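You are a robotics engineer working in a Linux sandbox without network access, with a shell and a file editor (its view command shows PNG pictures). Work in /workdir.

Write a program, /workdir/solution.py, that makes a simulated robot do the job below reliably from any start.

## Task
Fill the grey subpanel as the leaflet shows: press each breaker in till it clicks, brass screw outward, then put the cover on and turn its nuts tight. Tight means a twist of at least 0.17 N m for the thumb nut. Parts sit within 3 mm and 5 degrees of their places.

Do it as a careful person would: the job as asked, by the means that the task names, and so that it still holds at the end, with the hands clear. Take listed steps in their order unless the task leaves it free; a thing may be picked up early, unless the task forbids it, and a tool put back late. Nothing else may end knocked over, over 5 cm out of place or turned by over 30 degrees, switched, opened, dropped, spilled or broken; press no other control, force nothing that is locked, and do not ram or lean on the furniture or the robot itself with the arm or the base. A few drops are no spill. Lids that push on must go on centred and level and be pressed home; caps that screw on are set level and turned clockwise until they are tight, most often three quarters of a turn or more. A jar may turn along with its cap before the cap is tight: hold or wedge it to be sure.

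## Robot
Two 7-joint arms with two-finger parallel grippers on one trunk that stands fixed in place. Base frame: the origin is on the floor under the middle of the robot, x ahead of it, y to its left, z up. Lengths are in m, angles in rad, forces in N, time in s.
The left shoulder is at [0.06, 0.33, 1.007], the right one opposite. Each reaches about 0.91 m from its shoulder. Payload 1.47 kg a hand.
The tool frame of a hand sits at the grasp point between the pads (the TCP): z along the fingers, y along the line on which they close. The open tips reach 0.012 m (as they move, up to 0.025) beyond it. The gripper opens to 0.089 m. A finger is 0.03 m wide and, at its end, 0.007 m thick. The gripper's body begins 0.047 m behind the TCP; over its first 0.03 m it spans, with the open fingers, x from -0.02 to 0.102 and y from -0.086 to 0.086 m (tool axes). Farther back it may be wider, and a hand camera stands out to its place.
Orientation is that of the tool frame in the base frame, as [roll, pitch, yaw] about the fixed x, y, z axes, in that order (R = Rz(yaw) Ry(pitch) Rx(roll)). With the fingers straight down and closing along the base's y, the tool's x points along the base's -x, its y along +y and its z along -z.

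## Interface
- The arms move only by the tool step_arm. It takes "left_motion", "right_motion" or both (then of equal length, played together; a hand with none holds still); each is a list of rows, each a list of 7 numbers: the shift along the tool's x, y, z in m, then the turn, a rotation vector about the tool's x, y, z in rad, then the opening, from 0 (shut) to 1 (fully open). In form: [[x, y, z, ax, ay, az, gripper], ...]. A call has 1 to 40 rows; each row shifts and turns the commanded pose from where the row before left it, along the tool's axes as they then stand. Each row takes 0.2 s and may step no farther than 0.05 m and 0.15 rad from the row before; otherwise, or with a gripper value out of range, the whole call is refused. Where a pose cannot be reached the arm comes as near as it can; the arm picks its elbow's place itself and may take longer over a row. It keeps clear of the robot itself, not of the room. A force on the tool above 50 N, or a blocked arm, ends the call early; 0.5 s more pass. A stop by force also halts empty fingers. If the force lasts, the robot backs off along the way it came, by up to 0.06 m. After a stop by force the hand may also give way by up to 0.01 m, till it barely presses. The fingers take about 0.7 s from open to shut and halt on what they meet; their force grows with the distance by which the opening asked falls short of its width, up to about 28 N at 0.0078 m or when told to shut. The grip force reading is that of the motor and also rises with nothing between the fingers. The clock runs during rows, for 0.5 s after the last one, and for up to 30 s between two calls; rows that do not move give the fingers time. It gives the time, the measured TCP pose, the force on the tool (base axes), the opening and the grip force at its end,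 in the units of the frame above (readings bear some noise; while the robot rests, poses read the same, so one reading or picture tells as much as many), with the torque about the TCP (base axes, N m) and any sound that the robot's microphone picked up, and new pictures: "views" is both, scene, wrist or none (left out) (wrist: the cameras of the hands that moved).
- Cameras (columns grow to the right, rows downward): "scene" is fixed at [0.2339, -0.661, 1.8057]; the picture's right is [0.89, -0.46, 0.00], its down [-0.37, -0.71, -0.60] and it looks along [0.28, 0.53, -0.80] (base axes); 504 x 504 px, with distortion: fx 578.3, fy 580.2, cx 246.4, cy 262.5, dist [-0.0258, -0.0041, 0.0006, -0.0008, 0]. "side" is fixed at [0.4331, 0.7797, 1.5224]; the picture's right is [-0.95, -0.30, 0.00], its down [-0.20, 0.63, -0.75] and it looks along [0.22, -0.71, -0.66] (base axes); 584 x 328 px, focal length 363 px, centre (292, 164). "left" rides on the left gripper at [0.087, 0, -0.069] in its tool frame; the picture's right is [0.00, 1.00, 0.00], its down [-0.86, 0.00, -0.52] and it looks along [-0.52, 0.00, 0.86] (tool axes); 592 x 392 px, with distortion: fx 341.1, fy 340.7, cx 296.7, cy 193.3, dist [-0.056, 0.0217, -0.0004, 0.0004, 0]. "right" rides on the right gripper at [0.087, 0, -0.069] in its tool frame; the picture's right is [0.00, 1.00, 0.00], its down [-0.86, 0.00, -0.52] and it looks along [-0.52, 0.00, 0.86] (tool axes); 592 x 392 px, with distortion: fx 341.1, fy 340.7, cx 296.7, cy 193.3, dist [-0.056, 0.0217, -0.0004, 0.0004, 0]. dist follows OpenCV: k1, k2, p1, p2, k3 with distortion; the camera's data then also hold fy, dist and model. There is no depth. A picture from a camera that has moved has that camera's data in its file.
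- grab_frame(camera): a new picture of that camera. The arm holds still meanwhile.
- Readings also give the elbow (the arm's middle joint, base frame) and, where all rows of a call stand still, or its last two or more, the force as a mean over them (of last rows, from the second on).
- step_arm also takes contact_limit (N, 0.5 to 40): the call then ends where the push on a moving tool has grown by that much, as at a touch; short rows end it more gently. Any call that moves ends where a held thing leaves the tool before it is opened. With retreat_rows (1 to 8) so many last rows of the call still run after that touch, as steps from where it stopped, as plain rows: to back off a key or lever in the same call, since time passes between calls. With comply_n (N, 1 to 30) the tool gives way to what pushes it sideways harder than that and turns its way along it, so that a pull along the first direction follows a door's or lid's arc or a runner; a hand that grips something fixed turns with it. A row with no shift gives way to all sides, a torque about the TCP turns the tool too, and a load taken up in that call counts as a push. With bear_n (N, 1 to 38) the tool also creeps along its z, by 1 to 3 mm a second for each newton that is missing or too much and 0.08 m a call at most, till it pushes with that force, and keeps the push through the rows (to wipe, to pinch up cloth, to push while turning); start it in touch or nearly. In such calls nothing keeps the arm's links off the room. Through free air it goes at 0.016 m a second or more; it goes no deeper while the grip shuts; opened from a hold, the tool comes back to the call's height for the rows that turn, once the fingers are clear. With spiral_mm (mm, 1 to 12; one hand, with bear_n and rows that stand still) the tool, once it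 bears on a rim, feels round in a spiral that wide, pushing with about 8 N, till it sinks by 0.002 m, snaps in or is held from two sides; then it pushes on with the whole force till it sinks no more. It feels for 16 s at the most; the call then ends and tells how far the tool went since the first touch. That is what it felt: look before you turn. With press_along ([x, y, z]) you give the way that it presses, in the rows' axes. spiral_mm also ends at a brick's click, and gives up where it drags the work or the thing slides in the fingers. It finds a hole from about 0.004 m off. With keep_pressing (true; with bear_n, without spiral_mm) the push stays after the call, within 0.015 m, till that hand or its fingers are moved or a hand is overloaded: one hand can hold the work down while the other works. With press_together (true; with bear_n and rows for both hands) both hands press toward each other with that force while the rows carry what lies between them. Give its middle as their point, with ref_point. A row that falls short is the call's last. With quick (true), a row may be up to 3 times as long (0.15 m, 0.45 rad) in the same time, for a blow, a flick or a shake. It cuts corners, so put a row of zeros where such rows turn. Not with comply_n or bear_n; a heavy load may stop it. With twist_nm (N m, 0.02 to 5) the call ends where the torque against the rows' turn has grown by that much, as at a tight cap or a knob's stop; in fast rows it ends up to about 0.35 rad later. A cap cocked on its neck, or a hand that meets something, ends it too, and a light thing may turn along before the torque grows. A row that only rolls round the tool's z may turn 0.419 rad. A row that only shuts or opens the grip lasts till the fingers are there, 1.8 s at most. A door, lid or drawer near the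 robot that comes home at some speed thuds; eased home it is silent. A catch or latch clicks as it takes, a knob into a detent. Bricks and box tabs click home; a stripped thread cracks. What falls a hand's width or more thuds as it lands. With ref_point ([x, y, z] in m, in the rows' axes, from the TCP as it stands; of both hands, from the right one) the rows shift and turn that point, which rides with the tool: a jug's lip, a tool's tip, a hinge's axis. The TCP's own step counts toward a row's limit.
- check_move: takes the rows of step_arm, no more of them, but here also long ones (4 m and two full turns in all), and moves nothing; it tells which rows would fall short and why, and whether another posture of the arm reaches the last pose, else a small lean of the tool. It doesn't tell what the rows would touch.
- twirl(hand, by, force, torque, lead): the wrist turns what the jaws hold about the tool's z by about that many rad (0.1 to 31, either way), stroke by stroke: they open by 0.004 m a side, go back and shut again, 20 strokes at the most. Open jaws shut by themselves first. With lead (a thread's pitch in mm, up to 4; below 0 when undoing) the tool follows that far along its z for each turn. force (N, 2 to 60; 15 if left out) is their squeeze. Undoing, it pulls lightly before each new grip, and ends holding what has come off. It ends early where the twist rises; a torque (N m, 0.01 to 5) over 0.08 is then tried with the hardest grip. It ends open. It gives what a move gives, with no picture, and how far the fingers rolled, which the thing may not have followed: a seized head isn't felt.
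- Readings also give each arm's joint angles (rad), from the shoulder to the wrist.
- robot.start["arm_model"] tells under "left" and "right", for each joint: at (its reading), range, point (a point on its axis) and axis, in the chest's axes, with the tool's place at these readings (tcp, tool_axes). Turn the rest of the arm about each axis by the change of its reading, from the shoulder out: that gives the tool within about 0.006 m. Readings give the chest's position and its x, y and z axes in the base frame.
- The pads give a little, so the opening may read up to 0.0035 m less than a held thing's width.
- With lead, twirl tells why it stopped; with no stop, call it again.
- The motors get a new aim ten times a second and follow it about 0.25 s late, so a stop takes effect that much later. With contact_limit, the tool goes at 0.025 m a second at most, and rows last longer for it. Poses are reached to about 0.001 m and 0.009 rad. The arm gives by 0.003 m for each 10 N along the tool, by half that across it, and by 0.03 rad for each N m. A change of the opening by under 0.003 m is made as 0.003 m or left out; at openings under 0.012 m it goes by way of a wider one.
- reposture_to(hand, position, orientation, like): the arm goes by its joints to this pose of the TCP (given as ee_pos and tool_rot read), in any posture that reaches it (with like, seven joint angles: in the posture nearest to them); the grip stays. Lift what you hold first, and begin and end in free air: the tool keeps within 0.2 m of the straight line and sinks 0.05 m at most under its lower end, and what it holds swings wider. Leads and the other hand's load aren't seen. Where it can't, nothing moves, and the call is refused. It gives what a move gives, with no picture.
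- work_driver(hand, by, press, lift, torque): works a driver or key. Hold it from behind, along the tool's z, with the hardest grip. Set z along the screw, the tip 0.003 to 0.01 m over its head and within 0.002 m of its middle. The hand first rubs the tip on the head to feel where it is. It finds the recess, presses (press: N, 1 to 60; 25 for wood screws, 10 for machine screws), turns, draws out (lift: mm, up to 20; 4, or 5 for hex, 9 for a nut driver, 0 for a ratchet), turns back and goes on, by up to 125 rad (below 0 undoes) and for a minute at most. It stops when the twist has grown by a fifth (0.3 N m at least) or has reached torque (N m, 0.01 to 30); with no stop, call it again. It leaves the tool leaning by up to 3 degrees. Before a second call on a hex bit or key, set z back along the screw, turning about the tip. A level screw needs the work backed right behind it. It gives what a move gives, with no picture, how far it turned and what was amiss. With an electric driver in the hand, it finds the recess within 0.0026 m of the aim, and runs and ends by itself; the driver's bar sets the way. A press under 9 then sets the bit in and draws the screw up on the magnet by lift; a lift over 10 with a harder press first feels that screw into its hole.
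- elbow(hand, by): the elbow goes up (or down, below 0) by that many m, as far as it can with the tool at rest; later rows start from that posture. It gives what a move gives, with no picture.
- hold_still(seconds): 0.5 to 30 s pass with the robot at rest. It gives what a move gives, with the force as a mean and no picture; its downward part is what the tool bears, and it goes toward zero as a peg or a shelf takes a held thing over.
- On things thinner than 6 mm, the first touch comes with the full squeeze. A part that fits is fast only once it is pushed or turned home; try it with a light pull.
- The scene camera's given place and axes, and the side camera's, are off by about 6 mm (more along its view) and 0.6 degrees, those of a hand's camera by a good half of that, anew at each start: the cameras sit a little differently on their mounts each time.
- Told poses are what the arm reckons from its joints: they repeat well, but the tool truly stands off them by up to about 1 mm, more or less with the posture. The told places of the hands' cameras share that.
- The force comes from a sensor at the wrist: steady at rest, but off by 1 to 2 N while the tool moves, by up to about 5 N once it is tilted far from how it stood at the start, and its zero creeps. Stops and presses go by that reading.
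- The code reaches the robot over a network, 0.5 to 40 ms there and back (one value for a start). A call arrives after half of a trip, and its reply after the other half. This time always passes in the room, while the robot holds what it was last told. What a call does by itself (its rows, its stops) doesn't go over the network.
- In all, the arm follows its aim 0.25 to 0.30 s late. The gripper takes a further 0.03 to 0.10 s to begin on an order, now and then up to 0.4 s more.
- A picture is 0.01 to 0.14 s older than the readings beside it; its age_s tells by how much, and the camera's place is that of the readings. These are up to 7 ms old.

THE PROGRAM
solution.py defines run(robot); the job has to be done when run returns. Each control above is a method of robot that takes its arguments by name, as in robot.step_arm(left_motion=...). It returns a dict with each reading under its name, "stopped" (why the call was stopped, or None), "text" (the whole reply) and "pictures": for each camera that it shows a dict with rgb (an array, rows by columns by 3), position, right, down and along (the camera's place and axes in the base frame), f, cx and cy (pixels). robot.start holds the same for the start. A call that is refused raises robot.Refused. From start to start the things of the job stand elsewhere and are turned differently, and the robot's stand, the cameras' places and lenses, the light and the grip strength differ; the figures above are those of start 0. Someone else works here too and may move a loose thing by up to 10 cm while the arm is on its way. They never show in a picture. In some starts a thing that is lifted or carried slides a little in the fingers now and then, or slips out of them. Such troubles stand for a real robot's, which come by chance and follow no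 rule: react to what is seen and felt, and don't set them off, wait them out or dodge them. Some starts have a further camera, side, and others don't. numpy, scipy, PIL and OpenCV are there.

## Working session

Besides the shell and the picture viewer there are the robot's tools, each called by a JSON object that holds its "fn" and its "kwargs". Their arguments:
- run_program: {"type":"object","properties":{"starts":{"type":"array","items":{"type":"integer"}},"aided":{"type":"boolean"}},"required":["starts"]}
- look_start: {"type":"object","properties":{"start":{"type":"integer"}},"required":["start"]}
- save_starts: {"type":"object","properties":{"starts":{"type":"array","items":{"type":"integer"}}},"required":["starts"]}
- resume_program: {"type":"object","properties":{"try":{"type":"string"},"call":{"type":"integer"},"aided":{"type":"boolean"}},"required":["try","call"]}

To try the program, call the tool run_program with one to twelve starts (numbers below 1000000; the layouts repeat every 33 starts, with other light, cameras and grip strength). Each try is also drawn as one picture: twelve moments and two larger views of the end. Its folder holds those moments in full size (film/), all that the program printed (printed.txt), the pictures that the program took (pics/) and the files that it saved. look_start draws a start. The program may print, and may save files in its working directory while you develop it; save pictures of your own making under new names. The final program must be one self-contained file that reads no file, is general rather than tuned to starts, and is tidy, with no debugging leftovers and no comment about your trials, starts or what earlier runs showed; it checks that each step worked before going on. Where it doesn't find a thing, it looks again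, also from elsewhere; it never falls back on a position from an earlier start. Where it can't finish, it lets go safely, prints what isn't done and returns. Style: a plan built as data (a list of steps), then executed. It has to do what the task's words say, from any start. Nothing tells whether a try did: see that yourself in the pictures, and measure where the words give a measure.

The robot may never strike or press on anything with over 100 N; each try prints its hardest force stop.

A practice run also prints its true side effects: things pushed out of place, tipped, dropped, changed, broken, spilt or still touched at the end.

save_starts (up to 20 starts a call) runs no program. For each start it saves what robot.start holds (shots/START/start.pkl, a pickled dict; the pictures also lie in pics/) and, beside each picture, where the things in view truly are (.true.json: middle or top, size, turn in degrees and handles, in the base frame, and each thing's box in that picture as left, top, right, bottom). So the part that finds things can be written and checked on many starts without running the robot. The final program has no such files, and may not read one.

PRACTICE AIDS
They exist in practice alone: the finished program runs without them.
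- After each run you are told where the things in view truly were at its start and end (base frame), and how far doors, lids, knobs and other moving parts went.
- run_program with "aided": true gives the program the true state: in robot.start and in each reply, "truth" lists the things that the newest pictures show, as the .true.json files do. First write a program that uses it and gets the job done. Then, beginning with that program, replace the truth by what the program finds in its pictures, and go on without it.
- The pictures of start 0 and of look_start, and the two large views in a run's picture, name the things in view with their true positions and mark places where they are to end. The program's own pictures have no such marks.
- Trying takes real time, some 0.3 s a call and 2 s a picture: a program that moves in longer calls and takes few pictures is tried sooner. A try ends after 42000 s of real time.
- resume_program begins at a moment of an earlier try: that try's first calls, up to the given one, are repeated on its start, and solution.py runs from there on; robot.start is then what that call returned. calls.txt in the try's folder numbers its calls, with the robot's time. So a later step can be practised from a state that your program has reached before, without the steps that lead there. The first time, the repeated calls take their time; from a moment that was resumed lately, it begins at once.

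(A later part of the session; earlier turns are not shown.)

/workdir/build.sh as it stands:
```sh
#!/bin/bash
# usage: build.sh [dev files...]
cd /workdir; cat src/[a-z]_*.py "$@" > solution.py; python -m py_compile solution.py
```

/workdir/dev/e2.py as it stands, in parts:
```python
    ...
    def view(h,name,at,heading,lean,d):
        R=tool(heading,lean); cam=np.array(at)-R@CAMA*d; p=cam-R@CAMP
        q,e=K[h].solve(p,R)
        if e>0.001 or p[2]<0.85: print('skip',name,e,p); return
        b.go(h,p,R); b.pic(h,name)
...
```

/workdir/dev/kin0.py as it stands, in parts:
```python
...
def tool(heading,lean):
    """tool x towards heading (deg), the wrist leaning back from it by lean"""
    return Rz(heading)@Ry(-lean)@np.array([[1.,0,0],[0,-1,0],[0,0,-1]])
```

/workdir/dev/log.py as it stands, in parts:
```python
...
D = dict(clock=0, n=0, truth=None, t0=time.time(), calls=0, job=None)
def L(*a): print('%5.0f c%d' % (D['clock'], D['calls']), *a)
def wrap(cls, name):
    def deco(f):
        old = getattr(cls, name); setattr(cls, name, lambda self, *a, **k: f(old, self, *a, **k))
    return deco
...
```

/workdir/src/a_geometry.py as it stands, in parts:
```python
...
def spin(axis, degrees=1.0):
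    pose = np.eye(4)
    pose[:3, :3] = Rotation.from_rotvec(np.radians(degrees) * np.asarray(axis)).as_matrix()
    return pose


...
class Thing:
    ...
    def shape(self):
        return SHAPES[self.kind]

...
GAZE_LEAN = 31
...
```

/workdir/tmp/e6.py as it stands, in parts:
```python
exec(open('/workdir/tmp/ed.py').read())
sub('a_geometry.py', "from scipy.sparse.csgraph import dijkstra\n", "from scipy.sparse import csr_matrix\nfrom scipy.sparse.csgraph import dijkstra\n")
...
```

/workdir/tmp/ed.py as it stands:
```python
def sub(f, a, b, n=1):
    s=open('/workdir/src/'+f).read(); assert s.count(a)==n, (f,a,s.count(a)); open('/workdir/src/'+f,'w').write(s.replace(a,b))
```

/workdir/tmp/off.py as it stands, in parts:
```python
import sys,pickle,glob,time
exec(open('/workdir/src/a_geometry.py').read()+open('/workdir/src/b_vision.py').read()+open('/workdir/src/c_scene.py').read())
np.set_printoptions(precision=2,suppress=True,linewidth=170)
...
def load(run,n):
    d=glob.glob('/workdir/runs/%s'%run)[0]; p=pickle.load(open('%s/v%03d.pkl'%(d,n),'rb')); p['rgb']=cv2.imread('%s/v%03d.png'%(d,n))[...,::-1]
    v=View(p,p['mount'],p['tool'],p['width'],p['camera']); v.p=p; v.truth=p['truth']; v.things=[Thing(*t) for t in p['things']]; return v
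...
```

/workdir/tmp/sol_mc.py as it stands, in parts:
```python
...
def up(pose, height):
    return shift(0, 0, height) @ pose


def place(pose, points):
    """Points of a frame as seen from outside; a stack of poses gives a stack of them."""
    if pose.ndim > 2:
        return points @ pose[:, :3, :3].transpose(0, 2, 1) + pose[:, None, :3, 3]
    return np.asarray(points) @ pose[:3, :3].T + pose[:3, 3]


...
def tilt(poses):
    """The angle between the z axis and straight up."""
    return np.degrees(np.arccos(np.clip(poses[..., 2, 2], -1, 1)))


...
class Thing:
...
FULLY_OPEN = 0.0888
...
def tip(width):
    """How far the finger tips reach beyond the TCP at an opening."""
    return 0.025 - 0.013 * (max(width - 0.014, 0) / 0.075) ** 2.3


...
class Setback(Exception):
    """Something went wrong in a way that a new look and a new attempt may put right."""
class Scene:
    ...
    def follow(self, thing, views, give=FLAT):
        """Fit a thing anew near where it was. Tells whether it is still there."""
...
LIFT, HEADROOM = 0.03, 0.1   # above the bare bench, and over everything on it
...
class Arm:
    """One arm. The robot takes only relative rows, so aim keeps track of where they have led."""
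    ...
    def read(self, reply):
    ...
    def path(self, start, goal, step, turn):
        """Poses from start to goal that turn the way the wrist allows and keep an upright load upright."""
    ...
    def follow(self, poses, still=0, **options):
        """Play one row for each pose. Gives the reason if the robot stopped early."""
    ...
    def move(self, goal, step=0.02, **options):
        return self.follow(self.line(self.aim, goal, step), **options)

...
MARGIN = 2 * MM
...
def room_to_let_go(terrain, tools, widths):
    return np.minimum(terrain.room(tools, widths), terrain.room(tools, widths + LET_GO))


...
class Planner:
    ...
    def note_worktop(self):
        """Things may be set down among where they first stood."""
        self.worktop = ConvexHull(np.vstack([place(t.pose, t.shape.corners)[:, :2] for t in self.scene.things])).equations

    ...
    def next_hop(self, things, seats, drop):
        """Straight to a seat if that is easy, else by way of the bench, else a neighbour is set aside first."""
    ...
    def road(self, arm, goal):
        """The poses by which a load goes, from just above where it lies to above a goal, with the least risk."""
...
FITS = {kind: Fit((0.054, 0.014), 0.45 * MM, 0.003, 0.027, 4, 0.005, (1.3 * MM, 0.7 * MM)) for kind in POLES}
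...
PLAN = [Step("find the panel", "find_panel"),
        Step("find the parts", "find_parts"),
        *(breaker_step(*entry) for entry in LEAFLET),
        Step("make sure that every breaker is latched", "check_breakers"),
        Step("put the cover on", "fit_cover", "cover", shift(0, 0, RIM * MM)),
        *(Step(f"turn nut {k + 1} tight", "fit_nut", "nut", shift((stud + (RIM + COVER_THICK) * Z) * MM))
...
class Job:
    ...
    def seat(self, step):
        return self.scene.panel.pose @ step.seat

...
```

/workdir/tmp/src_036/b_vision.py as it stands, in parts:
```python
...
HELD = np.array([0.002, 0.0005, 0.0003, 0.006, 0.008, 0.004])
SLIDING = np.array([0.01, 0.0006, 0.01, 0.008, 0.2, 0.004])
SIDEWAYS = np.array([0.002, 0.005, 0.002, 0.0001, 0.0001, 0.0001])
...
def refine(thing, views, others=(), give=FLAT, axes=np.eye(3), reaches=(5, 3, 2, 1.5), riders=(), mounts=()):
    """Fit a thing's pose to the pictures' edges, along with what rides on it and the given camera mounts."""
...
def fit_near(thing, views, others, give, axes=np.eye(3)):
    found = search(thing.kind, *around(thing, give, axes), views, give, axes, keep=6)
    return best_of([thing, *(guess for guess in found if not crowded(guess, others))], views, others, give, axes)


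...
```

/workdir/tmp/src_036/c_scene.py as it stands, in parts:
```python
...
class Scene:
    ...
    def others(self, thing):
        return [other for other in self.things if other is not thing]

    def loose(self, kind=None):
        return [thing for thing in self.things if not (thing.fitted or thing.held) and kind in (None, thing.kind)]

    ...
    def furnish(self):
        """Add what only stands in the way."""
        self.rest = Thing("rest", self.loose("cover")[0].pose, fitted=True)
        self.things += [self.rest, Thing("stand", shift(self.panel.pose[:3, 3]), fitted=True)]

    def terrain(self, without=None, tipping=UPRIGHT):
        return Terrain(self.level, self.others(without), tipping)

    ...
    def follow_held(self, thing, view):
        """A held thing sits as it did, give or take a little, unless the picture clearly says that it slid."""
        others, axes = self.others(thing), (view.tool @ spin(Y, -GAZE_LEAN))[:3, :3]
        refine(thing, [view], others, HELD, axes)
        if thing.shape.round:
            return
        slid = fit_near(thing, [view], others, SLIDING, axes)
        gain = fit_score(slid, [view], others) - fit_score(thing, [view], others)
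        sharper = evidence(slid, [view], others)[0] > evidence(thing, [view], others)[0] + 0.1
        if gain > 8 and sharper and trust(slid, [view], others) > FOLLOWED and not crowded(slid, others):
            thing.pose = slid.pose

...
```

```bash
cd /workdir && cp -r src tmp/src_037 && python - <<'E'
exec(open('tmp/ed.py').read())
sub('src/b_vision.py','SLIDING = np.array([0.01, 0.0006, 0.01, 0.008, 0.2, 0.004])','SINKING = np.array([0.002, 0.0006, 0.01, 0.008, 0.2, 0.004])')
sub('src/c_scene.py','''        others, axes = self.others(thing), (view.tool @ spin(Y, -GAZE_LEAN))[:3, :3]
        refine(thing, [view], others, HELD, axes)
        if thing.shape.round:
            return
        slid = fit_near(thing, [view], others, SLIDING, axes)
''','''        others, closing = self.others(thing), view.tool[:3, 1]
        refine(thing, [view], others, HELD, (view.tool @ spin(Y, -GAZE_LEAN))[:3, :3])
        if thing.shape.round:
            return
        slid = fit_near(thing, [view], others, SINKING, np.c_[np.cross(closing, Z), closing, Z])
''')
E
grep -n SLIDING src/* dev/*; cat tmp/p1.py; cat tmp/st4.py; cat src/a_geometry.py
```

```text
src/b_vision.py:12:SLIDING = np.array([0.01, 0.0006, 0.01, 0.008, 0.2, 0.004])
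src/c_scene.py:114:        slid = fit_near(thing, [view], others, SLIDING, axes)
import sys,pickle,time
sys.path.insert(0,'/workdir'); from solution import *
np.set_printoptions(precision=2,suppress=True,linewidth=170)
class R:
    start=pickle.load(open('/workdir/shots/0/start.pkl','rb')); Refused=RuntimeError
    def check_move(s,**k): return {}
Arm.get_ready=lambda a:None
for s in map(int,sys.argv[1:]):
    J=Job(R()); S=J.scene; S.things=[Thing(*t) for t in pickle.load(open(f'/workdir/tmp/things{s}.pkl','rb'))]; S.panel=S.things[0]; S.panel.fitted=True; J.planner.note_worktop(); S.furnish(); out=[]
    for st in PLAN[2:]:
        for i in range(5):
            t0=time.time(); turns=range(0,360,15) if st.kind=="nut" else [0]
            h=J.planner.next_hop(S.loose(st.kind),[J.seat(st)@spin(Z,a) for a in turns],FITS[st.kind].drop); T=h.thing.pose@h.grasp['hold']; G=h.goal@h.grasp['hold']
            out.append('%s %s %s c%.1f w%.0f/%.0f lean%.0f wind%.0f>%.0f slack%.0f>%.0f %.0fs'%(h.thing.kind,h.arm.name[0],'F' if h.final else 'stage%s'%h.goal[:2,3],h.cost,h.grasp['width']*1e3,h.grasp['opening']*1e3,180-tilt(T),h.arm.winding(T)[1],h.arm.winding(G)[1],h.arm.slack(T)*1e3,h.arm.slack(G)*1e3,time.time()-t0))
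            h.thing.pose=h.goal
            if h.final: h.thing.fitted=True; break
        if st.kind in POLES:
            a,hold=J.planner.pressing(h.thing,J.handy(h.thing.centre)); G=h.goal@hold; out[-1]+=' press %s x%.0f lean%.0f wind%.0f'%(a.name[0],place(hold,[-.015,0,.025])[0]*1e3,180-tilt(G),a.winding(G)[1])
        if st.kind=='nut':
            a,hold,sw=J.planner.strokes(h.thing,J.seat(st)); out[-1]+=' strokes %s lean%.0f %.0f..%.0f'%(a.name[0],180-tilt(hold),sw[0],sw[-1])
    print(s,len(out),'hops'); print('\n'.join(out if len(sys.argv)==2 else [o for o in out if 'stage' in o]))
import glob,re,numpy as np,collections
rows=[]
for f in sorted(glob.glob('/workdir/runs/0[23]*/log.txt')):
    L=open(f).read().split('\n'); step=''
    for i,l in enumerate(L):
        if 'STEP' in l: step=l.split('STEP ')[1].split(' real')[0]
        if 'HOP' in l: hop=l
        m=re.search(r'let go seat \[(.*?)\]',l)
        if m and step.startswith('press'):
            v=np.array(m.group(1).split(),float)
            if abs(v[0])>5 or abs(v[1])>5: continue
            nx=[x for x in L[i+1:i+6] if 'follow free' in x]
            if not nx: continue
            t=re.search(r'tilt (\d+)',nx[0]); bad=any('does not sit' in x for x in L[i+1:i+7])
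            rows.append((f.split('/')[3],step.replace('press the ','').replace('breaker into slot ','').replace('of the ',''),v[2],int(t.group(1)) if t else -1,bad,re.search(r' w(\d+)/',hop).group(1),v))
for name,sel in (('shut',lambda r:r[0]<'036'),('eased',lambda r:r[0]>='036')):
    R=[r for r in rows if sel(r)]; print(name,len(R))
    for lo,hi in ((-5,3),(3,15),(15,23),(23,26),(26,29),(29,40)):
        q=[r for r in R if lo<=r[2]<hi]; print('  drop %d..%d n %d truly crooked %d flagged %d'%(lo,hi,len(q),sum(r[3]>3 for r in q),sum(r[4] for r in q)))
for r in rows:
    if r[3]>3: print(r[:6],r[6])
g=collections.defaultdict(list)
for r in rows:
    if r[0]>='028': g[r[1]].append((round(r[2]),r[5]))
for k,v in g.items(): print(k,' '.join('%d%s'%(a,'' if w in('25','50') else '/'+w) for a,w in v))
"""Fill the subpanel as its leaflet shows, put the cover on and turn the thumb nuts tight.

Every thing is a few convex solids. The hand cameras are calibrated on the panel, things are found and
followed by fitting their edges to the pictures, and grasps are chosen by reach and clearance. The job is
the list PLAN; each step is carried out, checked and, if need be, put right before the next one begins.
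"""
import copy
import itertools
from collections import Counter
from dataclasses import dataclass
from functools import cache, cached_property

import cv2
import numpy as np
from numpy.linalg import inv, norm
from scipy.sparse import csr_matrix
from scipy.sparse.csgraph import dijkstra
from scipy.spatial import ConvexHull, KDTree
from scipy.spatial.transform import Rotation

MM = 0.001
X, Y, Z = np.eye(3)


# ---------------------------------------------------------------- poses (4 x 4, metres and degrees)

def shift(*xyz):
    pose = np.eye(4)
    pose[:3, 3] = np.ravel(xyz)
    return pose


def spin(axis, degrees=1.0):
    pose = np.eye(4)
    pose[:3, :3] = Rotation.from_rotvec(np.radians(degrees) * np.asarray(axis)).as_matrix()
    return pose


def up(pose, height):
    return shift(0, 0, height) @ pose


def place(pose, points):
    """Points of a frame as seen from outside; a stack of poses gives a stack of them."""
    if pose.ndim > 2:
        return points @ pose[:, :3, :3].transpose(0, 2, 1) + pose[:, None, :3, 3]
    return np.asarray(points) @ pose[:3, :3].T + pose[:3, 3]


def nudge(pose, step, pivot):
    """Shift a pose by step[:3] and turn it about the pivot by step[3:] (radians)."""
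    return shift(pivot + step[:3]) @ spin(np.degrees(step[3:])) @ shift(-pivot) @ pose


def offset(pose, goal, point=(0, 0, 0)):
    """The shift of a point and the turn (radians) that take a pose to the goal."""
    turn = Rotation.from_matrix(goal[:3, :3] @ pose[:3, :3].T).as_rotvec()
    return np.r_[place(goal, point) - place(pose, point), turn]


def close(pose, goal, distance, degrees, point=(0, 0, 0)):
    miss = offset(pose, goal, point)
    return norm(miss[:3]) < distance and norm(miss[3:]) < np.radians(degrees)


def upward(tools):
    """The steepest direction between the pads of a tool pose, scaled to rise by one."""
    way = Z - tools[..., 2:3, 1] * tools[..., :3, 1]
    return way / way[..., 2:]


def drawn_back(tool, height):
    return shift(upward(tool) * height) @ tool


def tilt(poses):
    """The angle between the z axis and straight up."""
    return np.degrees(np.arccos(np.clip(poses[..., 2, 2], -1, 1)))


def grid(*axes):
    return np.array(list(itertools.product(*map(np.atleast_1d, axes))), float)


# ---------------------------------------------------------------- shapes (given in millimetres)

# Colour of a surface: mean and spread of log(red / green) and log(blue / green), less the fingers', and log(brightness).
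TINTS = {
    "red": ((0.75, -0.05, 4.5), (0.27, 0.16, 1.5)),
    "blue": ((-0.32, 0.41, 4.5), (0.17, 0.17, 1.5)),
    "green": ((-0.46, -0.31, 4.4), (0.16, 0.16, 1.5)),
    "white": ((0.00, -0.025, 5.3), (0.08, 0.09, 0.65)),
    "black": ((0.00, 0.02, 4.05), (0.08, 0.10, 0.62)),
    "grey": ((-0.03, 0.045, 5.15), (0.08, 0.09, 0.6)),
    "brass": ((0.14, -0.67, 4.6), (0.17, 0.30, 1.3)),
    "copper": ((0.50, -0.42, 4.8), (0.17, 0.25, 1.0)),
    "orange": ((0.58, -0.52, 4.9), (0.25, 0.30, 1.2)),
}
GAZES = Rotation.random(300, random_state=1).apply(Z)


def box(xs, ys, zs, bevel=0):
    """A box whose top edges may be bevelled."""
    if not bevel:
        return grid(xs, ys, zs)
    inset = np.array([bevel, -bevel])
    return np.vstack([grid(xs, ys, (zs[0], zs[1] - bevel)), grid(xs + inset, ys + inset, zs[1])])


def ring(x, y, radius, zs, sides=12):
    angles = np.arange(sides) * 2 * np.pi / sides
    return np.array([(x + radius * np.cos(a), y + radius * np.sin(a), z) for a in angles for z in np.atleast_1d(zs)])


def both(half):
    return np.array([-half, half])


class Shape:
    """Convex solids and flat marks on them, with sample points on their edges and probes of their colours."""

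    def __init__(self, solids, marks=(), probes=(), step=3, round_=False):
        self.round = round_
        hulls = [ConvexHull(solid * MM) for solid in solids]
        faces = [np.unique(hull.equations.round(6), axis=0) for hull in hulls]
        self.planes = np.array([np.resize(f, (max(map(len, faces)), 4)) for f in faces])
        self.solids = [solid * MM for solid in solids]
        self.corners = np.vstack(self.solids)
        self.centre = (self.corners.min(0) + self.corners.max(0)) / 2
        self.radius = norm(self.corners - self.centre, axis=1).max()

        lines = []
        for hull in hulls:
            for i, k in itertools.product(range(len(hull.simplices)), range(3)):
                j = hull.neighbors[i, k]
                normals = hull.equations[[i, j], :3]
                if j > i and normals[0] @ normals[1] < 0.995:
                    lines.append((*hull.points[np.delete(hull.simplices[i], k)], normals))
        for mark in marks:
            outline = mark[ConvexHull(mark[:, :2]).vertices] * MM
            lines += [(a, b, np.array([Z, -Z])) for a, b in zip(outline, np.roll(outline, 1, 0))]
        samples = []
        for a, b, normals in lines:
            length = norm(b - a)
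            if length > 4 * MM or abs(b - a)[2] < 1e-6:
                count = max(1, round(length / (step * MM)))
                samples += [(a + (b - a) * (k + 0.5) / count, (b - a) / length, normals) for k in range(count)]
        points, tangents, normals = map(np.array, zip(*samples))
        seam = (normals[..., 2].max(1) > 0.99) & (self.depth(points + 0.3 * MM * (normals.sum(1) - 2 * Z)) > 0)
        real = (self.depth(points) < 0.1 * MM) & ~(seam & (np.abs(normals[..., 2]).min(1) < 0.01))
        self.points, self.tangents, self.normals = points[real], tangents[real], normals[real]
        self.sharp = np.einsum("ij,ij->i", self.normals[:, 0], self.normals[:, 1]) < 0.8
        self.probes = np.vstack([np.zeros((0, 3))] + [p for _, p in probes]) * MM
        self.tints = np.array([list(TINTS).index(name) for name, p in probes for _ in p], int)

    def depth(self, points):
        """How deep each point lies in the shape; below zero outside."""
        return -(np.tensordot(points, self.planes[..., :3], (-1, -1)) + self.planes[..., 3]).max(-1).min(-1)

    def hides(self, points, eye):
        start = np.tensordot(points, self.planes[..., :3], (-1, -1)) + self.planes[..., 3] + 0.1 * MM
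        slope = self.planes[..., :3] @ eye + self.planes[..., 3] + 0.1 * MM - start
        cut = -start / np.where(np.abs(slope) < 1e-12, 1e-12, slope)
        enter = np.where(slope < 0, cut, 0).max(-1).clip(min=0)
        leave = np.where(slope >= 0, cut, 1).min(-1).clip(max=1)
        return (enter < leave).any(-1)

    def shows(self, eye, which=slice(None)):
        """Which edge samples make an edge for an eye in the shape's own frame."""
        points = self.points[which]
        facing = np.einsum("ijk,ik->ij", self.normals[which], eye - points) > 0
        return np.where(self.sharp[which], facing.any(1), facing[:, 0] != facing[:, 1]) & ~self.hides(points, eye)

    @cached_property
    def sketch(self):
        """A few edge samples and the probes, and which of them show along each of the GAZES."""
        eyes = self.centre + 0.25 * GAZES
        some = np.random.default_rng(0).permutation(len(self.points))[:int(120 + 1000 * self.radius)]
        shown = np.array([np.r_[self.shows(eye, some), ~self.hides(self.probes, eye)] for eye in eyes])
        points = np.vstack([self.points[some], self.probes]) - self.centre
        return points.astype(np.float32), self.tangents[some].astype(np.float32), shown


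PITCH = 25.4
NOSE_TOP = 64.2
RIM = 62.5
PANEL_HALF = np.array([0.110, 0.135])
STUD_TOP = 76.7
STUDS = grid(both(95), both(120), 0)
COVER_THICK = 3
BATTENS = 0.014
LABEL = grid((-97, -75), both(55.1), COVER_THICK)
NUT_TOP = 15


def breaker_shape(tint, poles):
    """Origin under the middle, x toward the brass screw."""
    half = poles * PITCH / 2 - 0.25
    middles = (np.arange(poles) - (poles - 1) / 2) * PITCH
    across = both(half - 6)
    solids = [np.vstack([box((-22, 38), y + both(10.6), (2.4, 15)), grid((-19.6, 35.6), y + both(8.2), 0)])
              for y in middles]
    solids += [box(both(38), both(half), (15, 50.8)),
               box(both(20), both(half - 0.25), (50.8, NOSE_TOP), 1.5),
               box((4.5, 11.5), both(half - 6.05), (65.3, 70.8), 1.3)]
    probes = [(tint, grid((-33, -25), across, 51)), (tint, grid((-17, 1, 16), across, NOSE_TOP)),
              (tint, grid((-30, -10, 10, 30), both(half), (22, 44))), (tint, grid(both(10), both(half), 57)),
              (tint, grid(both(38), across, (20, 46))), (tint, grid(-30, across, 15)),
              (tint, grid(-30 + both(2), middles, 51)),
              ("black", grid(8, across * (0.2 + 0.3 * poles), 70.8)), ("black", grid(8, both(half - 6.05), 67.5)),
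              ("black", grid((-14, 8, 30), both(half - 1.85), 7)), ("black", grid((-14, 8, 30), across, 0)),
              ("brass", grid(30 + both(2), middles, 52))]
    return Shape(solids, [ring(30, y, 3.4, 52, 12) for y in middles], probes)


def panel_shape():
    """Origin under the middle, the cable gland on the +y wall."""
    slots = (np.arange(8) - 3.5) * PITCH
    solids = [box(both(110), both(135), (0, 3)), box(both(84), both(103.8), (0, 10)),
              box(both(15.1), both(102.9), (0, 22.6))]
    for side in (-1, 1):
        xs = side * np.array([15, 79])
        for y in (np.arange(9) - 4) * PITCH:
            solids.append(np.vstack([grid(xs, y + both(1.76), (0, 18.5)), grid(xs, y, 22.6)]))
        solids += [box(side * np.array([78, 84.1]), both(103.9), (0, 21)),
                   box(side * np.array([107, 110]), both(135), (0, RIM)),
                   box(both(109.7), side * np.array([132, 135]), (0, RIM))]
    for x, y, _ in STUDS:
        solids += [box(np.sign(x) * np.array([83, 109]), np.sign(y) * np.array([108, 134]), (RIM - 3, RIM)),
                   ring(x, y, 3, (RIM, STUD_TOP))]
    solids.append(ring(0, 35, 16, (135, 156))[:, [0, 2, 1]])
    probes = [("copper", grid(both(8), slots, 22.6)), ("black", grid(0, slots[1:] - PITCH / 2, 22.6)),
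              ("orange", grid((-5, 0, 5), (144, 147, 150, 153), 51)), ("grey", grid(both(87), both(112), RIM))]
    return Shape(solids, [grid(both(15.1), y + both(6.4), 22.6) for y in slots], probes, step=6)


def cover_shape():
    """Origin under the middle of the plate, the yellow label at -x."""
    plate = (0, COVER_THICK)
    solids = [box(both(18.3), both(135), plate), box(both(6), both(42), (15.4, 27), 1.5)]
    for side in (-1, 1):
        solids += [box(side * np.array([60.3, 110]), both(135), plate),
                   box(both(110), side * np.array([102.2, 135]), plate),
                   box(both(5), side * np.array([30, 40]), (COVER_THICK, 16))]
    marks = [ring(x, y, 4.1, COVER_THICK) for x, y, _ in STUDS] + [LABEL]
    probes = [("grey", grid((-103, -68, -13, 13, 68, 103), (-110, -70, 70, 110), COVER_THICK)),
              ("grey", grid((70, 85, 100), (-40, 0, 40), COVER_THICK)), ("black", grid(0, (-30, -10, 10, 30), 27)),
              ("brass", grid((-94, -78), np.linspace(-50, 50, 6), COVER_THICK))]
    return Shape(solids, marks, probes, step=5)


def nut_shape():
    """Origin under the middle; a knurled wheel on a collar."""
    probes = [("brass", ring(0, 0, 8, (5, NUT_TOP), 6)), ("brass", ring(0, 0, 10.5, 10, 6)),
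              ("brass", ring(0, 0, 5.2, 0, 3)), ("brass", ring(0, 0, 7, 2.5, 6))]
    solids = [ring(0, 0, 10.55, (5, NUT_TOP), 24), ring(0, 0, 7, (0, 5), 24)]
    return Shape(solids, [ring(0, 0, 3.8, 0), ring(0, 0, 3.3, NUT_TOP)], probes, round_=True)


def rest_shape():
    """The battens that the cover lies on; origin as the cover's."""
    zs = (-BATTENS / MM, 0)
    return Shape([box(both(8), both(73), zs)] + [box(both(100), y + both(8), zs) for y in both(81)], step=50)


def stand_shape():
    """The space that the leaflet's stand takes up behind the panel; origin as the panel's."""
    return Shape([np.vstack([grid(x, (-210, 250), (0, top)) for x, top in ((180, 40), (345, 350))])], step=50)


def pads_shape():
    """The finger tips, fully open, in the tool's frame."""
    return Shape([box((-14.3, 15.7), side * np.array([44.4, 51.4]), (-18, 11)) for side in (-1, 1)], step=1.5)


POLES = {"main": 2, "double": 2, "red": 1, "blue": 1, "white": 1}
SHAPES = {kind: breaker_shape({"main": "black", "double": "green"}.get(kind, kind), poles)
          for kind, poles in POLES.items()}
SHAPES.update(panel=panel_shape(), cover=cover_shape(), nut=nut_shape(),
              rest=rest_shape(), stand=stand_shape(), pads=pads_shape())
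UPRIGHT = np.eye(4)
TOPPLED = {kind: [spin(X, 90), spin(X, -90), spin(Y, 90), spin(Y, -90), spin(Y, 195)] for kind in POLES}
TOPPLED.update(nut=[spin(X, 55), spin(X, 90), spin(X, 180)], cover=[])


@dataclass(eq=False)
class Thing:
    kind: str
    pose: np.ndarray
    fitted: bool = False
    held: bool = False

    @property
    def shape(self):
        return SHAPES[self.kind]

    @property
    def centre(self):
        return place(self.pose, self.shape.centre)

    @property
    def points(self):
        return place(self.pose, self.shape.points)

    def depth(self, points):
        return self.shape.depth(place(inv(self.pose), points))


class Terrain:
    """The height of the bench and of what stands on it, on a millimetre grid, once all is moved by tipping."""
    CORNER, CELLS = np.array([0.25, -0.75]), np.array([800, 1500])

    def __init__(self, level, things, tipping=UPRIGHT):
        self.level = level
        x, y = (corner + np.arange(count, dtype=np.float32) * MM for corner, count in zip(self.CORNER, self.CELLS))
        a, b, c, d = inv(tipping)[2]
        self.tops = {0: np.float32(np.add.outer(level - d - a * x, -b * y) / c)}
        for thing in things:
            pose = tipping @ thing.pose
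            for solid, planes in zip(thing.shape.solids, thing.shape.planes):
                cells = np.array(self.cells(place(pose, solid)))
                patch = tuple(slice(low, high + 1) for low, high in zip(cells.min(1), cells.max(1)))
                x, y = np.mgrid[patch][..., None] * MM + self.CORNER[:, None, None, None]
                a, b, c, d = (planes @ inv(pose)).T
                c = np.where(np.abs(c) < 1e-9, 1e-9, c)
                z = -(a * x + b * y + d) / c
                top, bottom = z[..., c > 0].min(-1), z[..., c < 0].max(-1)
                self.tops[0][patch] = np.maximum(self.tops[0][patch], np.where(top >= bottom, top, 0))

    def cells(self, points):
        return tuple(((points[..., k] - self.CORNER[k]) / MM + 0.5).astype(int).clip(0, self.CELLS[k] - 1)
                     for k in range(2))

    def height(self, points, berth):
        """The greatest height within so many millimetres of each point."""
        if berth not in self.tops:
            disc = cv2.getStructuringElement(cv2.MORPH_ELLIPSE, (2 * berth + 1,) * 2)
            self.tops[berth] = cv2.dilate(self.tops[0], disc)
        return self.tops[berth][self.cells(points)]

    def bare(self, points, berth):
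        return self.height(points, berth) < self.level + MM

    def room(self, tools, openings, berth=0):
        """How far the hand could come straight down from each of these poses."""
        room = np.zeros(len(tools))
        millimetres = np.rint(np.broadcast_to(openings, len(tools)) / MM).astype(int)
        for opening in np.unique(millimetres):
            which = millimetres == opening
            tips, rest = (place(tools[which], points) for points in hand_points(opening))
            room[which] = np.minimum((tips[..., 2] - self.height(tips, berth + 1)).min(1),
                                     (rest[..., 2] - self.height(rest, berth + 7)).min(1) - 3 * MM)
        return room


# ---------------------------------------------------------------- the gripper

FULLY_OPEN = 0.0888
CAMERA = np.array([0.087, 0, -0.069])
GAZE_LEAN = 31
GAZE = place(spin(Y, -GAZE_LEAN), Z)
DOWN = spin(X, 180)
PAD_HALF = 0.015


def tip(width):
    """How far the finger tips reach beyond the TCP at an opening."""
    return 0.025 - 0.013 * (max(width - 0.014, 0) / 0.075) ** 2.3


def finger_boxes(width):
    """Pad, backing, knuckle and link of both fingers, as ranges along the tool's axes."""
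    parts = [(15, (0, 7), (0, 42)), (9, (0, 13), (9, 50)), (12, (3, 22), (37, 70)), (12, (8, 45), (52, 72))]
    return [(both(half) * MM, side * (width / 2 + np.array(out) * MM), tip(width) - np.array(back) * MM)
            for side in (-1, 1) for half, out, back in parts]


@cache
def hand_points(millimetres):
    """Points on the finger tips, and on the rest of the hand with its camera and wrist, at an opening."""
    def skin(boxes, step):
        clouds = [grid(*(np.linspace(a, b, int(abs(b - a) / step) + 2) for a, b in ranges)) for ranges in boxes]
        return np.vstack([c[((c == c.min(0)) | (c == c.max(0))).any(1)] for c in clouds])

    boxes = finger_boxes(millimetres * MM)
    body = skin([((-0.02, 0.102), both(0.086), (-0.047, -0.077))], 0.014)
    wrist = ring(0, 0, 55, np.arange(-260, -76, 26), 18) * MM
    stroke = tip((millimetres - 9) * MM) - tip(millimetres * MM)
    return skin(boxes[0:2] + boxes[4:6], 0.004) + stroke * Z, np.vstack([skin(boxes[2:4] + boxes[6:8], 0.01), body, wrist])Traceback (most recent call last):
  File "<stdin>", line 2, in <module>
  File "<string>", line 2, in sub
FileNotFoundError: [Errno 2] No such file or directory: '/workdir/src/src/b_vision.py'
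```

```bash
cd /workdir && python - <<'E'
exec(open('tmp/ed.py').read())
sub('b_vision.py','SLIDING = np.array([0.01, 0.0006, 0.01, 0.008, 0.2, 0.004])','SINKING = np.array([0.002, 0.0006, 0.01, 0.008, 0.2, 0.004])')
sub('c_scene.py','''        others, axes = self.others(thing), (view.tool @ spin(Y, -GAZE_LEAN))[:3, :3]
        refine(thing, [view], others, HELD, axes)
        if thing.shape.round:
            return
        slid = fit_near(thing, [view], others, SLIDING, axes)
''','''        others, closing = self.others(thing), view.tool[:3, 1]
        refine(thing, [view], others, HELD, (view.tool @ spin(Y, -GAZE_LEAN))[:3, :3])
        if thing.shape.round:
            return
        slid = fit_near(thing, [view], others, SINKING, np.c_[np.cross(closing, Z), closing, Z])
''')
E
./build.sh
cat > tmp/p5.py <<'E'
import sys,pickle,time
sys.path.insert(0,'/workdir'); import solution; from solution import *
np.set_printoptions(precision=2,suppress=True,linewidth=170)
class R:
    start=pickle.load(open('/workdir/shots/0/start.pkl','rb')); Refused=RuntimeError
    def check_move(s,**k): return {}
Arm.get_ready=lambda a:None
for s in map(int,sys.argv[1:]):
    J=Job(R()); S=J.scene; S.things=[Thing(*t) for t in pickle.load(open(f'/workdir/tmp/things{s}.pkl','rb'))]; S.panel=S.things[0]; S.panel.fitted=True; J.planner.note_worktop(); S.furnish(); out=[]
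    for st in PLAN[2:15]:
        for i in range(5):
            h=J.planner.next_hop(S.loose(st.kind),[J.seat(st)],FITS[st.kind].drop); G=h.goal@h.grasp['hold']
            if h.final:
                floor=MARGIN-room_to_let_go(S.terrain(h.thing),G[None],h.grasp['width'])[0]
                hold=h.grasp['hold']; c=[place(hold,[sx*.015,0,tip(h.grasp['width'])])*1000 for sx in (-1,1)]; c=min(c,key=lambda p:p[2])
                out.append('%s%d:%.0f(w%.0f x%.0f z%.0f l%.0f c%.1f)'%(st.kind[0],i,floor*1000,h.grasp['width']*1e3,c[0],c[2],180-tilt(G),h.cost))
            h.thing.pose=h.goal
            if h.final: h.thing.fitted=True; break
    print(s,' '.join(out))
E
time python tmp/p5.py 200 201; python tmp/st4.py | tail -40
```

```text
200 m0:-19(w50 x9 z40 l25 c1.3) d0:-26(w50 x-9 z40 l25 c2.5) d1:-17(w50 x-12 z39 l30 c2.3) r1:27(w25 x-14 z40 l25 c2.5) r1:26(w25 x-10 z41 l20 c1.9) r0:-5(w25 x9 z40 l25 c0.7) r0:28(w25 x0 z39 l35 c2.9) b1:27(w25 x-12 z39 l30 c3.5) b0:-23(w25 x9 z40 l25 c0.6) b0:28(w25 x0 z39 l35 c2.6) b0:28(w25 x0 z39 l35 c2.6) w0:28(w25 x-6 z42 l15 c4.3) w0:28(w25 x0 z39 l35 c2.6)
201 m0:-19(w50 x9 z40 l25 c1.3) d0:-26(w50 x-10 z41 l20 c2.6) d1:-17(w50 x-12 z39 l30 c2.6) r1:27(w25 x-14 z40 l25 c2.6) r1:27(w25 x-9 z40 l25 c1.8) r0:-5(w25 x9 z40 l25 c0.7) r0:28(w25 x0 z39 l35 c2.9) b1:27(w25 x-12 z39 l30 c3.4) b0:-23(w25 x9 z40 l25 c0.6) b0:28(w25 x0 z39 l35 c2.6) b0:28(w25 x0 z39 l35 c2.6) w1:27(w25 x-9 z40 l25 c1.8) w0:28(w25 x0 z39 l35 c2.6)
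shut 327
  drop -5..3 n 135 truly crooked 0 flagged 1
  drop 3..15 n 2 truly crooked 0 flagged 0
  drop 15..23 n 12 truly crooked 2 flagged 2
  drop 23..26 n 60 truly crooked 2 flagged 2
  drop 26..29 n 78 truly crooked 1 flagged 2
  drop 29..40 n 39 truly crooked 3 flagged 3
eased 157
  drop -5..3 n 61 truly crooked 0 flagged 1
  drop 3..15 n 3 truly crooked 0 flagged 1
  drop 15..23 n 1 truly crooked 0 flagged 0
  drop 23..26 n 27 truly crooked 0 flagged 2
  drop 26..29 n 37 truly crooked 2 flagged 2
  drop 29..40 n 28 truly crooked 2 flagged 2
('020_start203', 'blue 8 near row', np.float64(22.6), 11, True, '25') [ 0.3  0.2 22.6  0.5 -0.2  0. ]
('023_start200', 'blue 5 near row', np.float64(29.0), 7, True, '25') [ 0.9  0.3 29.   0.5  0.1 -0. ]
('023_start201', 'blue 8 near row', np.float64(32.4), 28, True, '25') [-0.2 -0.2 32.4 -0.   0.1  0.2]
('027_start21', 'red 3 near row', np.float64(25.4), 5, True, '25') [ 0.3 -0.1 25.4  0.4  0.1 -0.6]
('027_start21', 'blue 8 near row', np.float64(31.9), 7, True, '25') [-0.9  0.1 31.9 -0.2  0.  -0.2]
('027_start22', 'blue 1 far row', np.float64(26.5), 40, True, '25') [-0.5  0.4 26.5  0.3 -0.2  0.2]
('027_start335', 'blue 5 near row', np.float64(22.4), 11, True, '25') [ 0.1 -0.6 22.4  0.2  0.4  0.4]
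('028_start21', 'red 3 near row', np.float64(25.7), 11, True, '25') [-0.   0.2 25.7  0.2  0.2 -0.3]
('036_start200', 'blue 1 far row', np.float64(27.1), 6, True, '25') [-0.  -0.4 27.1  0.  -0.1 -0. ]
('036_start301', 'red 2 far row', np.float64(26.6), 11, True, '25') [ 0.6 -0.2 26.6 -0.2  0.2  0.3]
('037_start307', 'blue 5 near row', np.float64(30.9), 27, True, '25') [ 0.3  0.  30.9 -0.2 -0.   0. ]
('037_start310', 'blue 8 near row', np.float64(30.7), 38, True, '25') [ 0.   0.  30.7 -0.   0.3 -0.3]
main 1 near row 0 0 0 0 0 0 0 0 0 0 0 0 0 0 1 1 0 0
double 3 far row 0 0 0 0 0 1 0 0 0 0 0 0 0 1 0 0 0 0
double 7 far row 0 0 0 0 0 1 0 0 0 0 0 0 0 0 0 0 0 1
red 2 far row 26 26 25 26 26 24 27 27 0/40 26 25 26 28 26 25 26 28 26 20
red 6 far row 24/76 26 25 24 26 26 26 26 26 25 26 24/76 25 25 25 26 24 25
red 4 near row 0 0 0 0 0 0 0 0 0 0 0 0 0 0 0 0 0 0
red 3 near row 26 0/40 29 31 29 31 30 32 28 31 28 32 26 32 28 29 31 29 30
blue 1 far row 26 26 25 26 26 24 27 8 25 26 28 26 26 25 24 26 28 27 25
blue 7 near row 0 0 0 0 0 0 0 0 0 0 0 0 0 1 1 0 0 0
blue 5 near row 27 0/40 24 33 31 28 31 25 30 28 32 28 31 7/40 30 28 29 28 29
blue 8 near row 32 30 29 26 29 29 33 31 29 29 29 29 31 9/40 28 30 29
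white 5 far row 26 25 28 24 27 26 27 26 25 26 26 26 26 26 26 26
white 6 near row 32 26 29 26 30 30 32 29 32 30 28 30 28 33 28 26
real	1m22.524s
user	1m20.187s
sys	0m1.357s
```

```bash
cd /workdir && cat > dev/inject.py <<'E'


# ======== development only: let go of loads on purpose, to exercise the recoveries
INJ = dict(rng=None, done=Counter())
WANT = dict(cover=2, nut=1)
@wrap(Job, 'carry')
def _(old, j, a, goal):
    if INJ['rng'] is None: INJ['rng'] = np.random.default_rng(int(a.robot.start['left_ee_pos'][0] * 1e5 + abs(a.robot.start['right_ee_pos'][1]) * 1e4))
    step = D['step']
    if a.load and a.load_width and a.load.kind == step.kind and INJ['done'][step] < WANT.get(step.kind, 0):
        INJ['done'][step] += 1
        route = j.planner.road(a, goal); a.move(up(a.aim, LIFT), step=0.008)
        k = int(INJ['rng'].integers(min(len(route) - 1, 1), len(route)))
        while k > 35:
            a.follow(route[:10]); route = route[10:]; k -= 10
        poses = (route + [route[-1]] * 2)[:k + 2]
        rows = a.rows(poses)
        for r in rows[k:]: r[6] = min(1, (a.width + 0.012) / FULLY_OPEN)
        L(' INJECT', a.load.kind, 'row %d of %d' % (k, len(route)), place(route[k] @ inv(a.hold), a.load.shape.centre) * 1000)
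        reply = a.robot.step_arm(**{a.name + '_motion': rows[:40]}); a.aim = poses[:40][-1]; a.parked = False
        a.read(reply)
        raise Setback('injection did not take')
    return old(j, a, goal)
E
cat dev/restore.py; cat tmp/lg.sh tmp/lh.sh; for r in 037_start308 037_start310 037_start312 037_start313; do grep "STEP put the cover" runs/$r/log.txt; done; ./build.sh dev/log.py dev/inject.py
```

```text
def restore(j, run, state, view=None):
    d = '/workdir/runs/%s/' % run; p = pickle.load(open(d + 'state%d.pkl' % state, 'rb')); s = j.scene
    things = p['things'] if view is None else pickle.load(open(d + 'v%03d.pkl' % view, 'rb'))['things']
    s.things = [Thing(*t[:3]) for t in things]; s.panel = s.things[0]; s.datums = p['datums']; s.level = p['level']
    for a, m in zip(j.arms, p['mounts']): a.mount[:] = m
    for a, m in zip(j.arms, p.get('middles', [np.eye(4)] * 2)): a.middle = m; a.pose = a.aim = a.pose @ m
    j.planner.worktop = p['worktop']
    if 'battens' in p:
        j.planner.worktop = ConvexHull(p['worktop'].points).equations
        s.things += [Thing('rest', p['battens'], True), Thing('stand', shift(s.panel.pose[:3, 3]), True)]
    s.rest = [t for t in s.things if t.kind == 'rest'][0]
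    D['calls'] = state; D['n'] = 500
    s.latched = sum(t.fitted and t.kind in POLES for t in s.things); j.breakers = {st: min(s.things, key=lambda t: norm(t.pose[:3, 3] - j.seat(st)[:3, 3])) for st in PLAN[2:2 + s.latched]}
    return p['index']
#!/bin/bash
# brief log
grep -vE "follow (flat|free|level) [a-z]+ ok|  v[0-9]+ (panel|held)|touch free|touch HIT|touch clasp|touch road|let go|   twist|  felt|snap|cover at" "$1" | cut -c1-${2:-190}
#!/bin/bash
tmp/lg.sh $1 ${2:-150} | grep -vE "REPOSTURE|calib|middle|caught True|wrench" | awk '/STEP|HOP/{a[n++%3]=$0; next} {for(i=(n>1?n-1:0);i<n;i++) print a[i%3]; n=0; print}' | sed 's/press the //; s/; the commanded pose is now the measured one//'
 1239 c755 STEP put the cover on real 2002
 1203 c761 STEP put the cover on real 1948
 1201 c743 STEP put the cover on real 1904
 1148 c704 STEP put the cover on real 1817
```

{"fn": "run_program", "kwargs": {"starts": [314,315,316,317], "aided": true}}

```text
start 314: the program ran to its end; ended at 3076 s after 1704 calls; force stops 0; side effects: none; picture: runs/038_start314/film.png
truly, at the start (base frame, m): main breaker middle [0.572, 0.281, 0.776], turned -82.0 degrees; red breaker middle [0.836, -0.217, 0.775], turned -76.0 degrees; red breaker middle [0.727, -0.405, 0.775], turned -90.0 degrees; blue breaker middle [0.719, -0.198, 0.775], turned -89.0 degrees; white breaker middle [0.736, -0.328, 0.775], turned -107.0 degrees; blue breaker middle [0.707, -0.254, 0.775], turned -102.0 degrees; blue breaker middle [0.585, -0.31, 0.775], turned -90.0 degrees; blue breaker middle [0.595, -0.448, 0.775], turned -85.0 degrees; red breaker middle [0.579, -0.196, 0.775], turned -90.0 degrees; double breaker middle [0.583, 0.199, 0.776], turned -71.0 degrees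; white breaker middle [0.613, -0.373, 0.775], turned -102.0 degrees; red breaker middle [0.608, -0.238, 0.775], turned -92.0 degrees; double breaker middle [0.587, 0.386, 0.776], turned -94.0 degrees; panel cover middle [0.77, 0.302, 0.767], turned -90.0 degrees; thumb nut middle [0.577, 0.134, 0.747], turned -87.0 degrees; thumb nut middle [0.568, 0.014, 0.747], turned -84.0 degrees
truly, at the end (base frame, m): main breaker middle [0.676, 0.056, 0.786], turned -90.0 degrees; red breaker middle [0.755, 0.043, 0.786], turned 90.0 degrees; red breaker middle [0.754, -0.058, 0.786], turned 90.0 degrees; blue breaker middle [0.675, -0.084, 0.786], turned -90.0 degrees; white breaker middle [0.754, -0.033, 0.786], turned 90.0 degrees; blue breaker middle [0.675, -0.033, 0.786], turned -90.0 degrees; blue breaker middle [0.755, 0.069, 0.786], turned 90.0 degrees; blue breaker middle [0.675, -0.109, 0.786], turned -90.0 degrees; red breaker middle [0.676, 0.018, 0.786], turned -90.0 degrees; double breaker middle [0.755, 0.005, 0.786], turned 90.0 degrees; white breaker middle [0.675, -0.058, 0.786], turned -90.0 degrees; red breaker middle [0.675, -0.008, 0.786], turned -90.0 degrees; double breaker middle [0.754, -0.097, 0.786], turned 90.0 degrees; panel cover middle [0.716, -0.02, 0.816], turned -90.0 degrees; thumb nut middle [0.81, -0.14, 0.813], turned -29.0 degrees; thumb nut middle [0.62, -0.14, 0.813], turned -114.0 degrees
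undone 0

start 315: the program ran to its end; ended at 2883 s after 1734 calls; force stops 0; side effects: none; picture: runs/038_start315/film.png
truly, at the start (base frame, m): main breaker middle [0.578, 0.271, 0.776], turned -89.0 degrees; red breaker middle [0.78, -0.305, 0.775], turned -100.0 degrees; red breaker middle [0.747, -0.446, 0.775], turned -125.0 degrees; blue breaker middle [0.821, -0.2, 0.775], turned -105.0 degrees; white breaker middle [0.744, -0.371, 0.775], turned -85.0 degrees; blue breaker middle [0.713, -0.222, 0.775], turned -94.0 degrees; blue breaker middle [0.573, -0.313, 0.775], turned -94.0 degrees; blue breaker middle [0.597, -0.447, 0.775], turned -71.0 degrees; red breaker middle [0.578, -0.177, 0.775], turned -104.0 degrees; double breaker middle [0.597, 0.17, 0.776], turned -106.0 degrees; white breaker middle [0.608, -0.377, 0.775], turned -98.0 degrees; red breaker middle [0.559, -0.24, 0.775], turned -88.0 degrees; double breaker middle [0.601, 0.364, 0.776], turned -101.0 degrees; panel cover middle [0.77, 0.302, 0.767], turned -90.0 degrees; thumb nut middle [0.57, 0.107, 0.747], turned -91.0 degrees; thumb nut middle [0.537, 0.04, 0.747], turned -72.0 degrees
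truly, at the end (base frame, m): main breaker middle [0.675, 0.056, 0.786], turned -90.0 degrees; red breaker middle [0.754, -0.058, 0.786], turned 90.0 degrees; red breaker middle [0.675, 0.018, 0.786], turned -90.0 degrees; blue breaker middle [0.675, -0.109, 0.786], turned -90.0 degrees; white breaker middle [0.755, -0.033, 0.786], turned 90.0 degrees; blue breaker middle [0.675, -0.033, 0.786], turned -90.0 degrees; blue breaker middle [0.675, -0.084, 0.786], turned -90.0 degrees; blue breaker middle [0.755, 0.069, 0.786], turned 90.0 degrees; red breaker middle [0.754, 0.043, 0.786], turned 90.0 degrees; double breaker middle [0.755, 0.005, 0.786], turned 90.0 degrees; white breaker middle [0.675, -0.058, 0.786], turned -90.0 degrees; red breaker middle [0.675, -0.007, 0.786], turned -90.0 degrees; double breaker middle [0.754, -0.096, 0.786], turned 90.0 degrees; panel cover middle [0.715, -0.02, 0.816], turned -90.0 degrees; thumb nut middle [0.62, 0.1, 0.813], turned -80.0 degrees; thumb nut middle [0.81, -0.14, 0.813], turned -177.0 degrees
undone 0

start 316: the program ran to its end; ended at 2958 s after 1641 calls; force stops 0; side effects: none; picture: runs/038_start316/film.png
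truly, at the start (base frame, m): main breaker middle [0.56, 0.267, 0.776], turned -93.0 degrees; red breaker middle [0.8, -0.336, 0.775], turned -61.0 degrees; red breaker middle [0.702, -0.421, 0.775], turned -109.0 degrees; blue breaker middle [0.711, -0.193, 0.775], turned -85.0 degrees; white breaker middle [0.694, -0.331, 0.775], turned -89.0 degrees; blue breaker middle [0.69, -0.259, 0.775], turned -101.0 degrees; blue breaker middle [0.557, -0.308, 0.775], turned -97.0 degrees; blue breaker middle [0.605, -0.433, 0.775], turned -106.0 degrees; red breaker middle [0.57, -0.204, 0.775], turned -77.0 degrees; double breaker middle [0.57, 0.179, 0.776], turned -88.0 degrees; white breaker middle [0.592, -0.362, 0.775], turned -81.0 degrees; red breaker middle [0.565, -0.255, 0.775], turned -89.0 degrees; double breaker middle [0.583, 0.377, 0.776], turned -111.0 degrees; panel cover middle [0.77, 0.302, 0.767], turned -90.0 degrees; thumb nut middle [0.577, 0.077, 0.747], turned -86.0 degrees; thumb nut middle [0.533, 0.013, 0.747], turned -98.0 degrees
truly, at the end (base frame, m): main breaker middle [0.676, 0.056, 0.786], turned -90.0 degrees; red breaker middle [0.676, 0.018, 0.786], turned -90.0 degrees; red breaker middle [0.675, -0.008, 0.786], turned -90.0 degrees; blue breaker middle [0.675, -0.084, 0.786], turned -90.0 degrees; white breaker middle [0.754, -0.033, 0.786], turned 90.0 degrees; blue breaker middle [0.675, -0.033, 0.786], turned -90.0 degrees; blue breaker middle [0.755, 0.069, 0.786], turned 90.0 degrees; blue breaker middle [0.675, -0.109, 0.786], turned -90.0 degrees; red breaker middle [0.755, 0.043, 0.786], turned 90.0 degrees; double breaker middle [0.754, -0.097, 0.786], turned 90.0 degrees; white breaker middle [0.675, -0.058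, 0.786], turned -90.0 degrees; red breaker middle [0.754, -0.058, 0.786], turned 90.0 degrees; double breaker middle [0.755, 0.005, 0.786], turned 90.0 degrees; panel cover middle [0.715, -0.019, 0.816], turned -90.0 degrees; thumb nut middle [0.81, -0.14, 0.813], turned -44.0 degrees; thumb nut middle [0.62, -0.14, 0.813], turned -110.0 degrees
undone 0

start 317: the program ran to its end; ended at 3064 s after 1743 calls; force stops 0; side effects: none; picture: runs/038_start317/film.png
truly, at the start (base frame, m): main breaker middle [0.568, 0.272, 0.776], turned -99.0 degrees; red breaker middle [0.791, -0.301, 0.775], turned -92.0 degrees; red breaker middle [0.805, -0.427, 0.775], turned -111.0 degrees; blue breaker middle [0.714, -0.204, 0.775], turned -88.0 degrees; white breaker middle [0.695, -0.377, 0.775], turned -55.0 degrees; blue breaker middle [0.697, -0.299, 0.775], turned -115.0 degrees; blue breaker middle [0.556, -0.322, 0.775], turned -87.0 degrees; blue breaker middle [0.57, -0.426, 0.775], turned -76.0 degrees; red breaker middle [0.595, -0.208, 0.775], turned -83.0 degrees; double breaker middle [0.598, 0.167, 0.776], turned -90.0 degrees; white breaker middle [0.571, -0.369, 0.775], turned -89.0 degrees; red breaker middle [0.597, -0.266, 0.775], turned -95.0 degrees; double breaker middle [0.583, 0.363, 0.776], turned -121.0 degrees; panel cover middle [0.77, 0.302, 0.767], turned -90.0 degrees; thumb nut middle [0.568, 0.115, 0.747], turned -85.0 degrees; thumb nut middle [0.547, 0.049, 0.747], turned -116.0 degrees
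truly, at the end (base frame, m): main breaker middle [0.676, 0.056, 0.786], turned -90.0 degrees; red breaker middle [0.675, -0.008, 0.786], turned -90.0 degrees; red breaker middle [0.754, -0.058, 0.786], turned 90.0 degrees; blue breaker middle [0.675, -0.084, 0.786], turned -90.0 degrees; white breaker middle [0.754, -0.033, 0.786], turned 90.0 degrees; blue breaker middle [0.675, -0.109, 0.786], turned -90.0 degrees; blue breaker middle [0.675, -0.033, 0.786], turned -90.0 degrees; blue breaker middle [0.755, 0.069, 0.786], turned 90.0 degrees; red breaker middle [0.755, 0.043, 0.786], turned 90.0 degrees; double breaker middle [0.754, -0.097, 0.786], turned 90.0 degrees; white breaker middle [0.675, -0.058, 0.786], turned -90.0 degrees; red breaker middle [0.676, 0.018, 0.786], turned -90.0 degrees; double breaker middle [0.755, 0.005, 0.786], turned 90.0 degrees; panel cover middle [0.714, -0.021, 0.816], turned -90.0 degrees; thumb nut middle [0.81, 0.1, 0.813], turned -76.0 degrees; thumb nut middle [0.81, -0.14, 0.813], turned -111.0 degrees
undone 0
```

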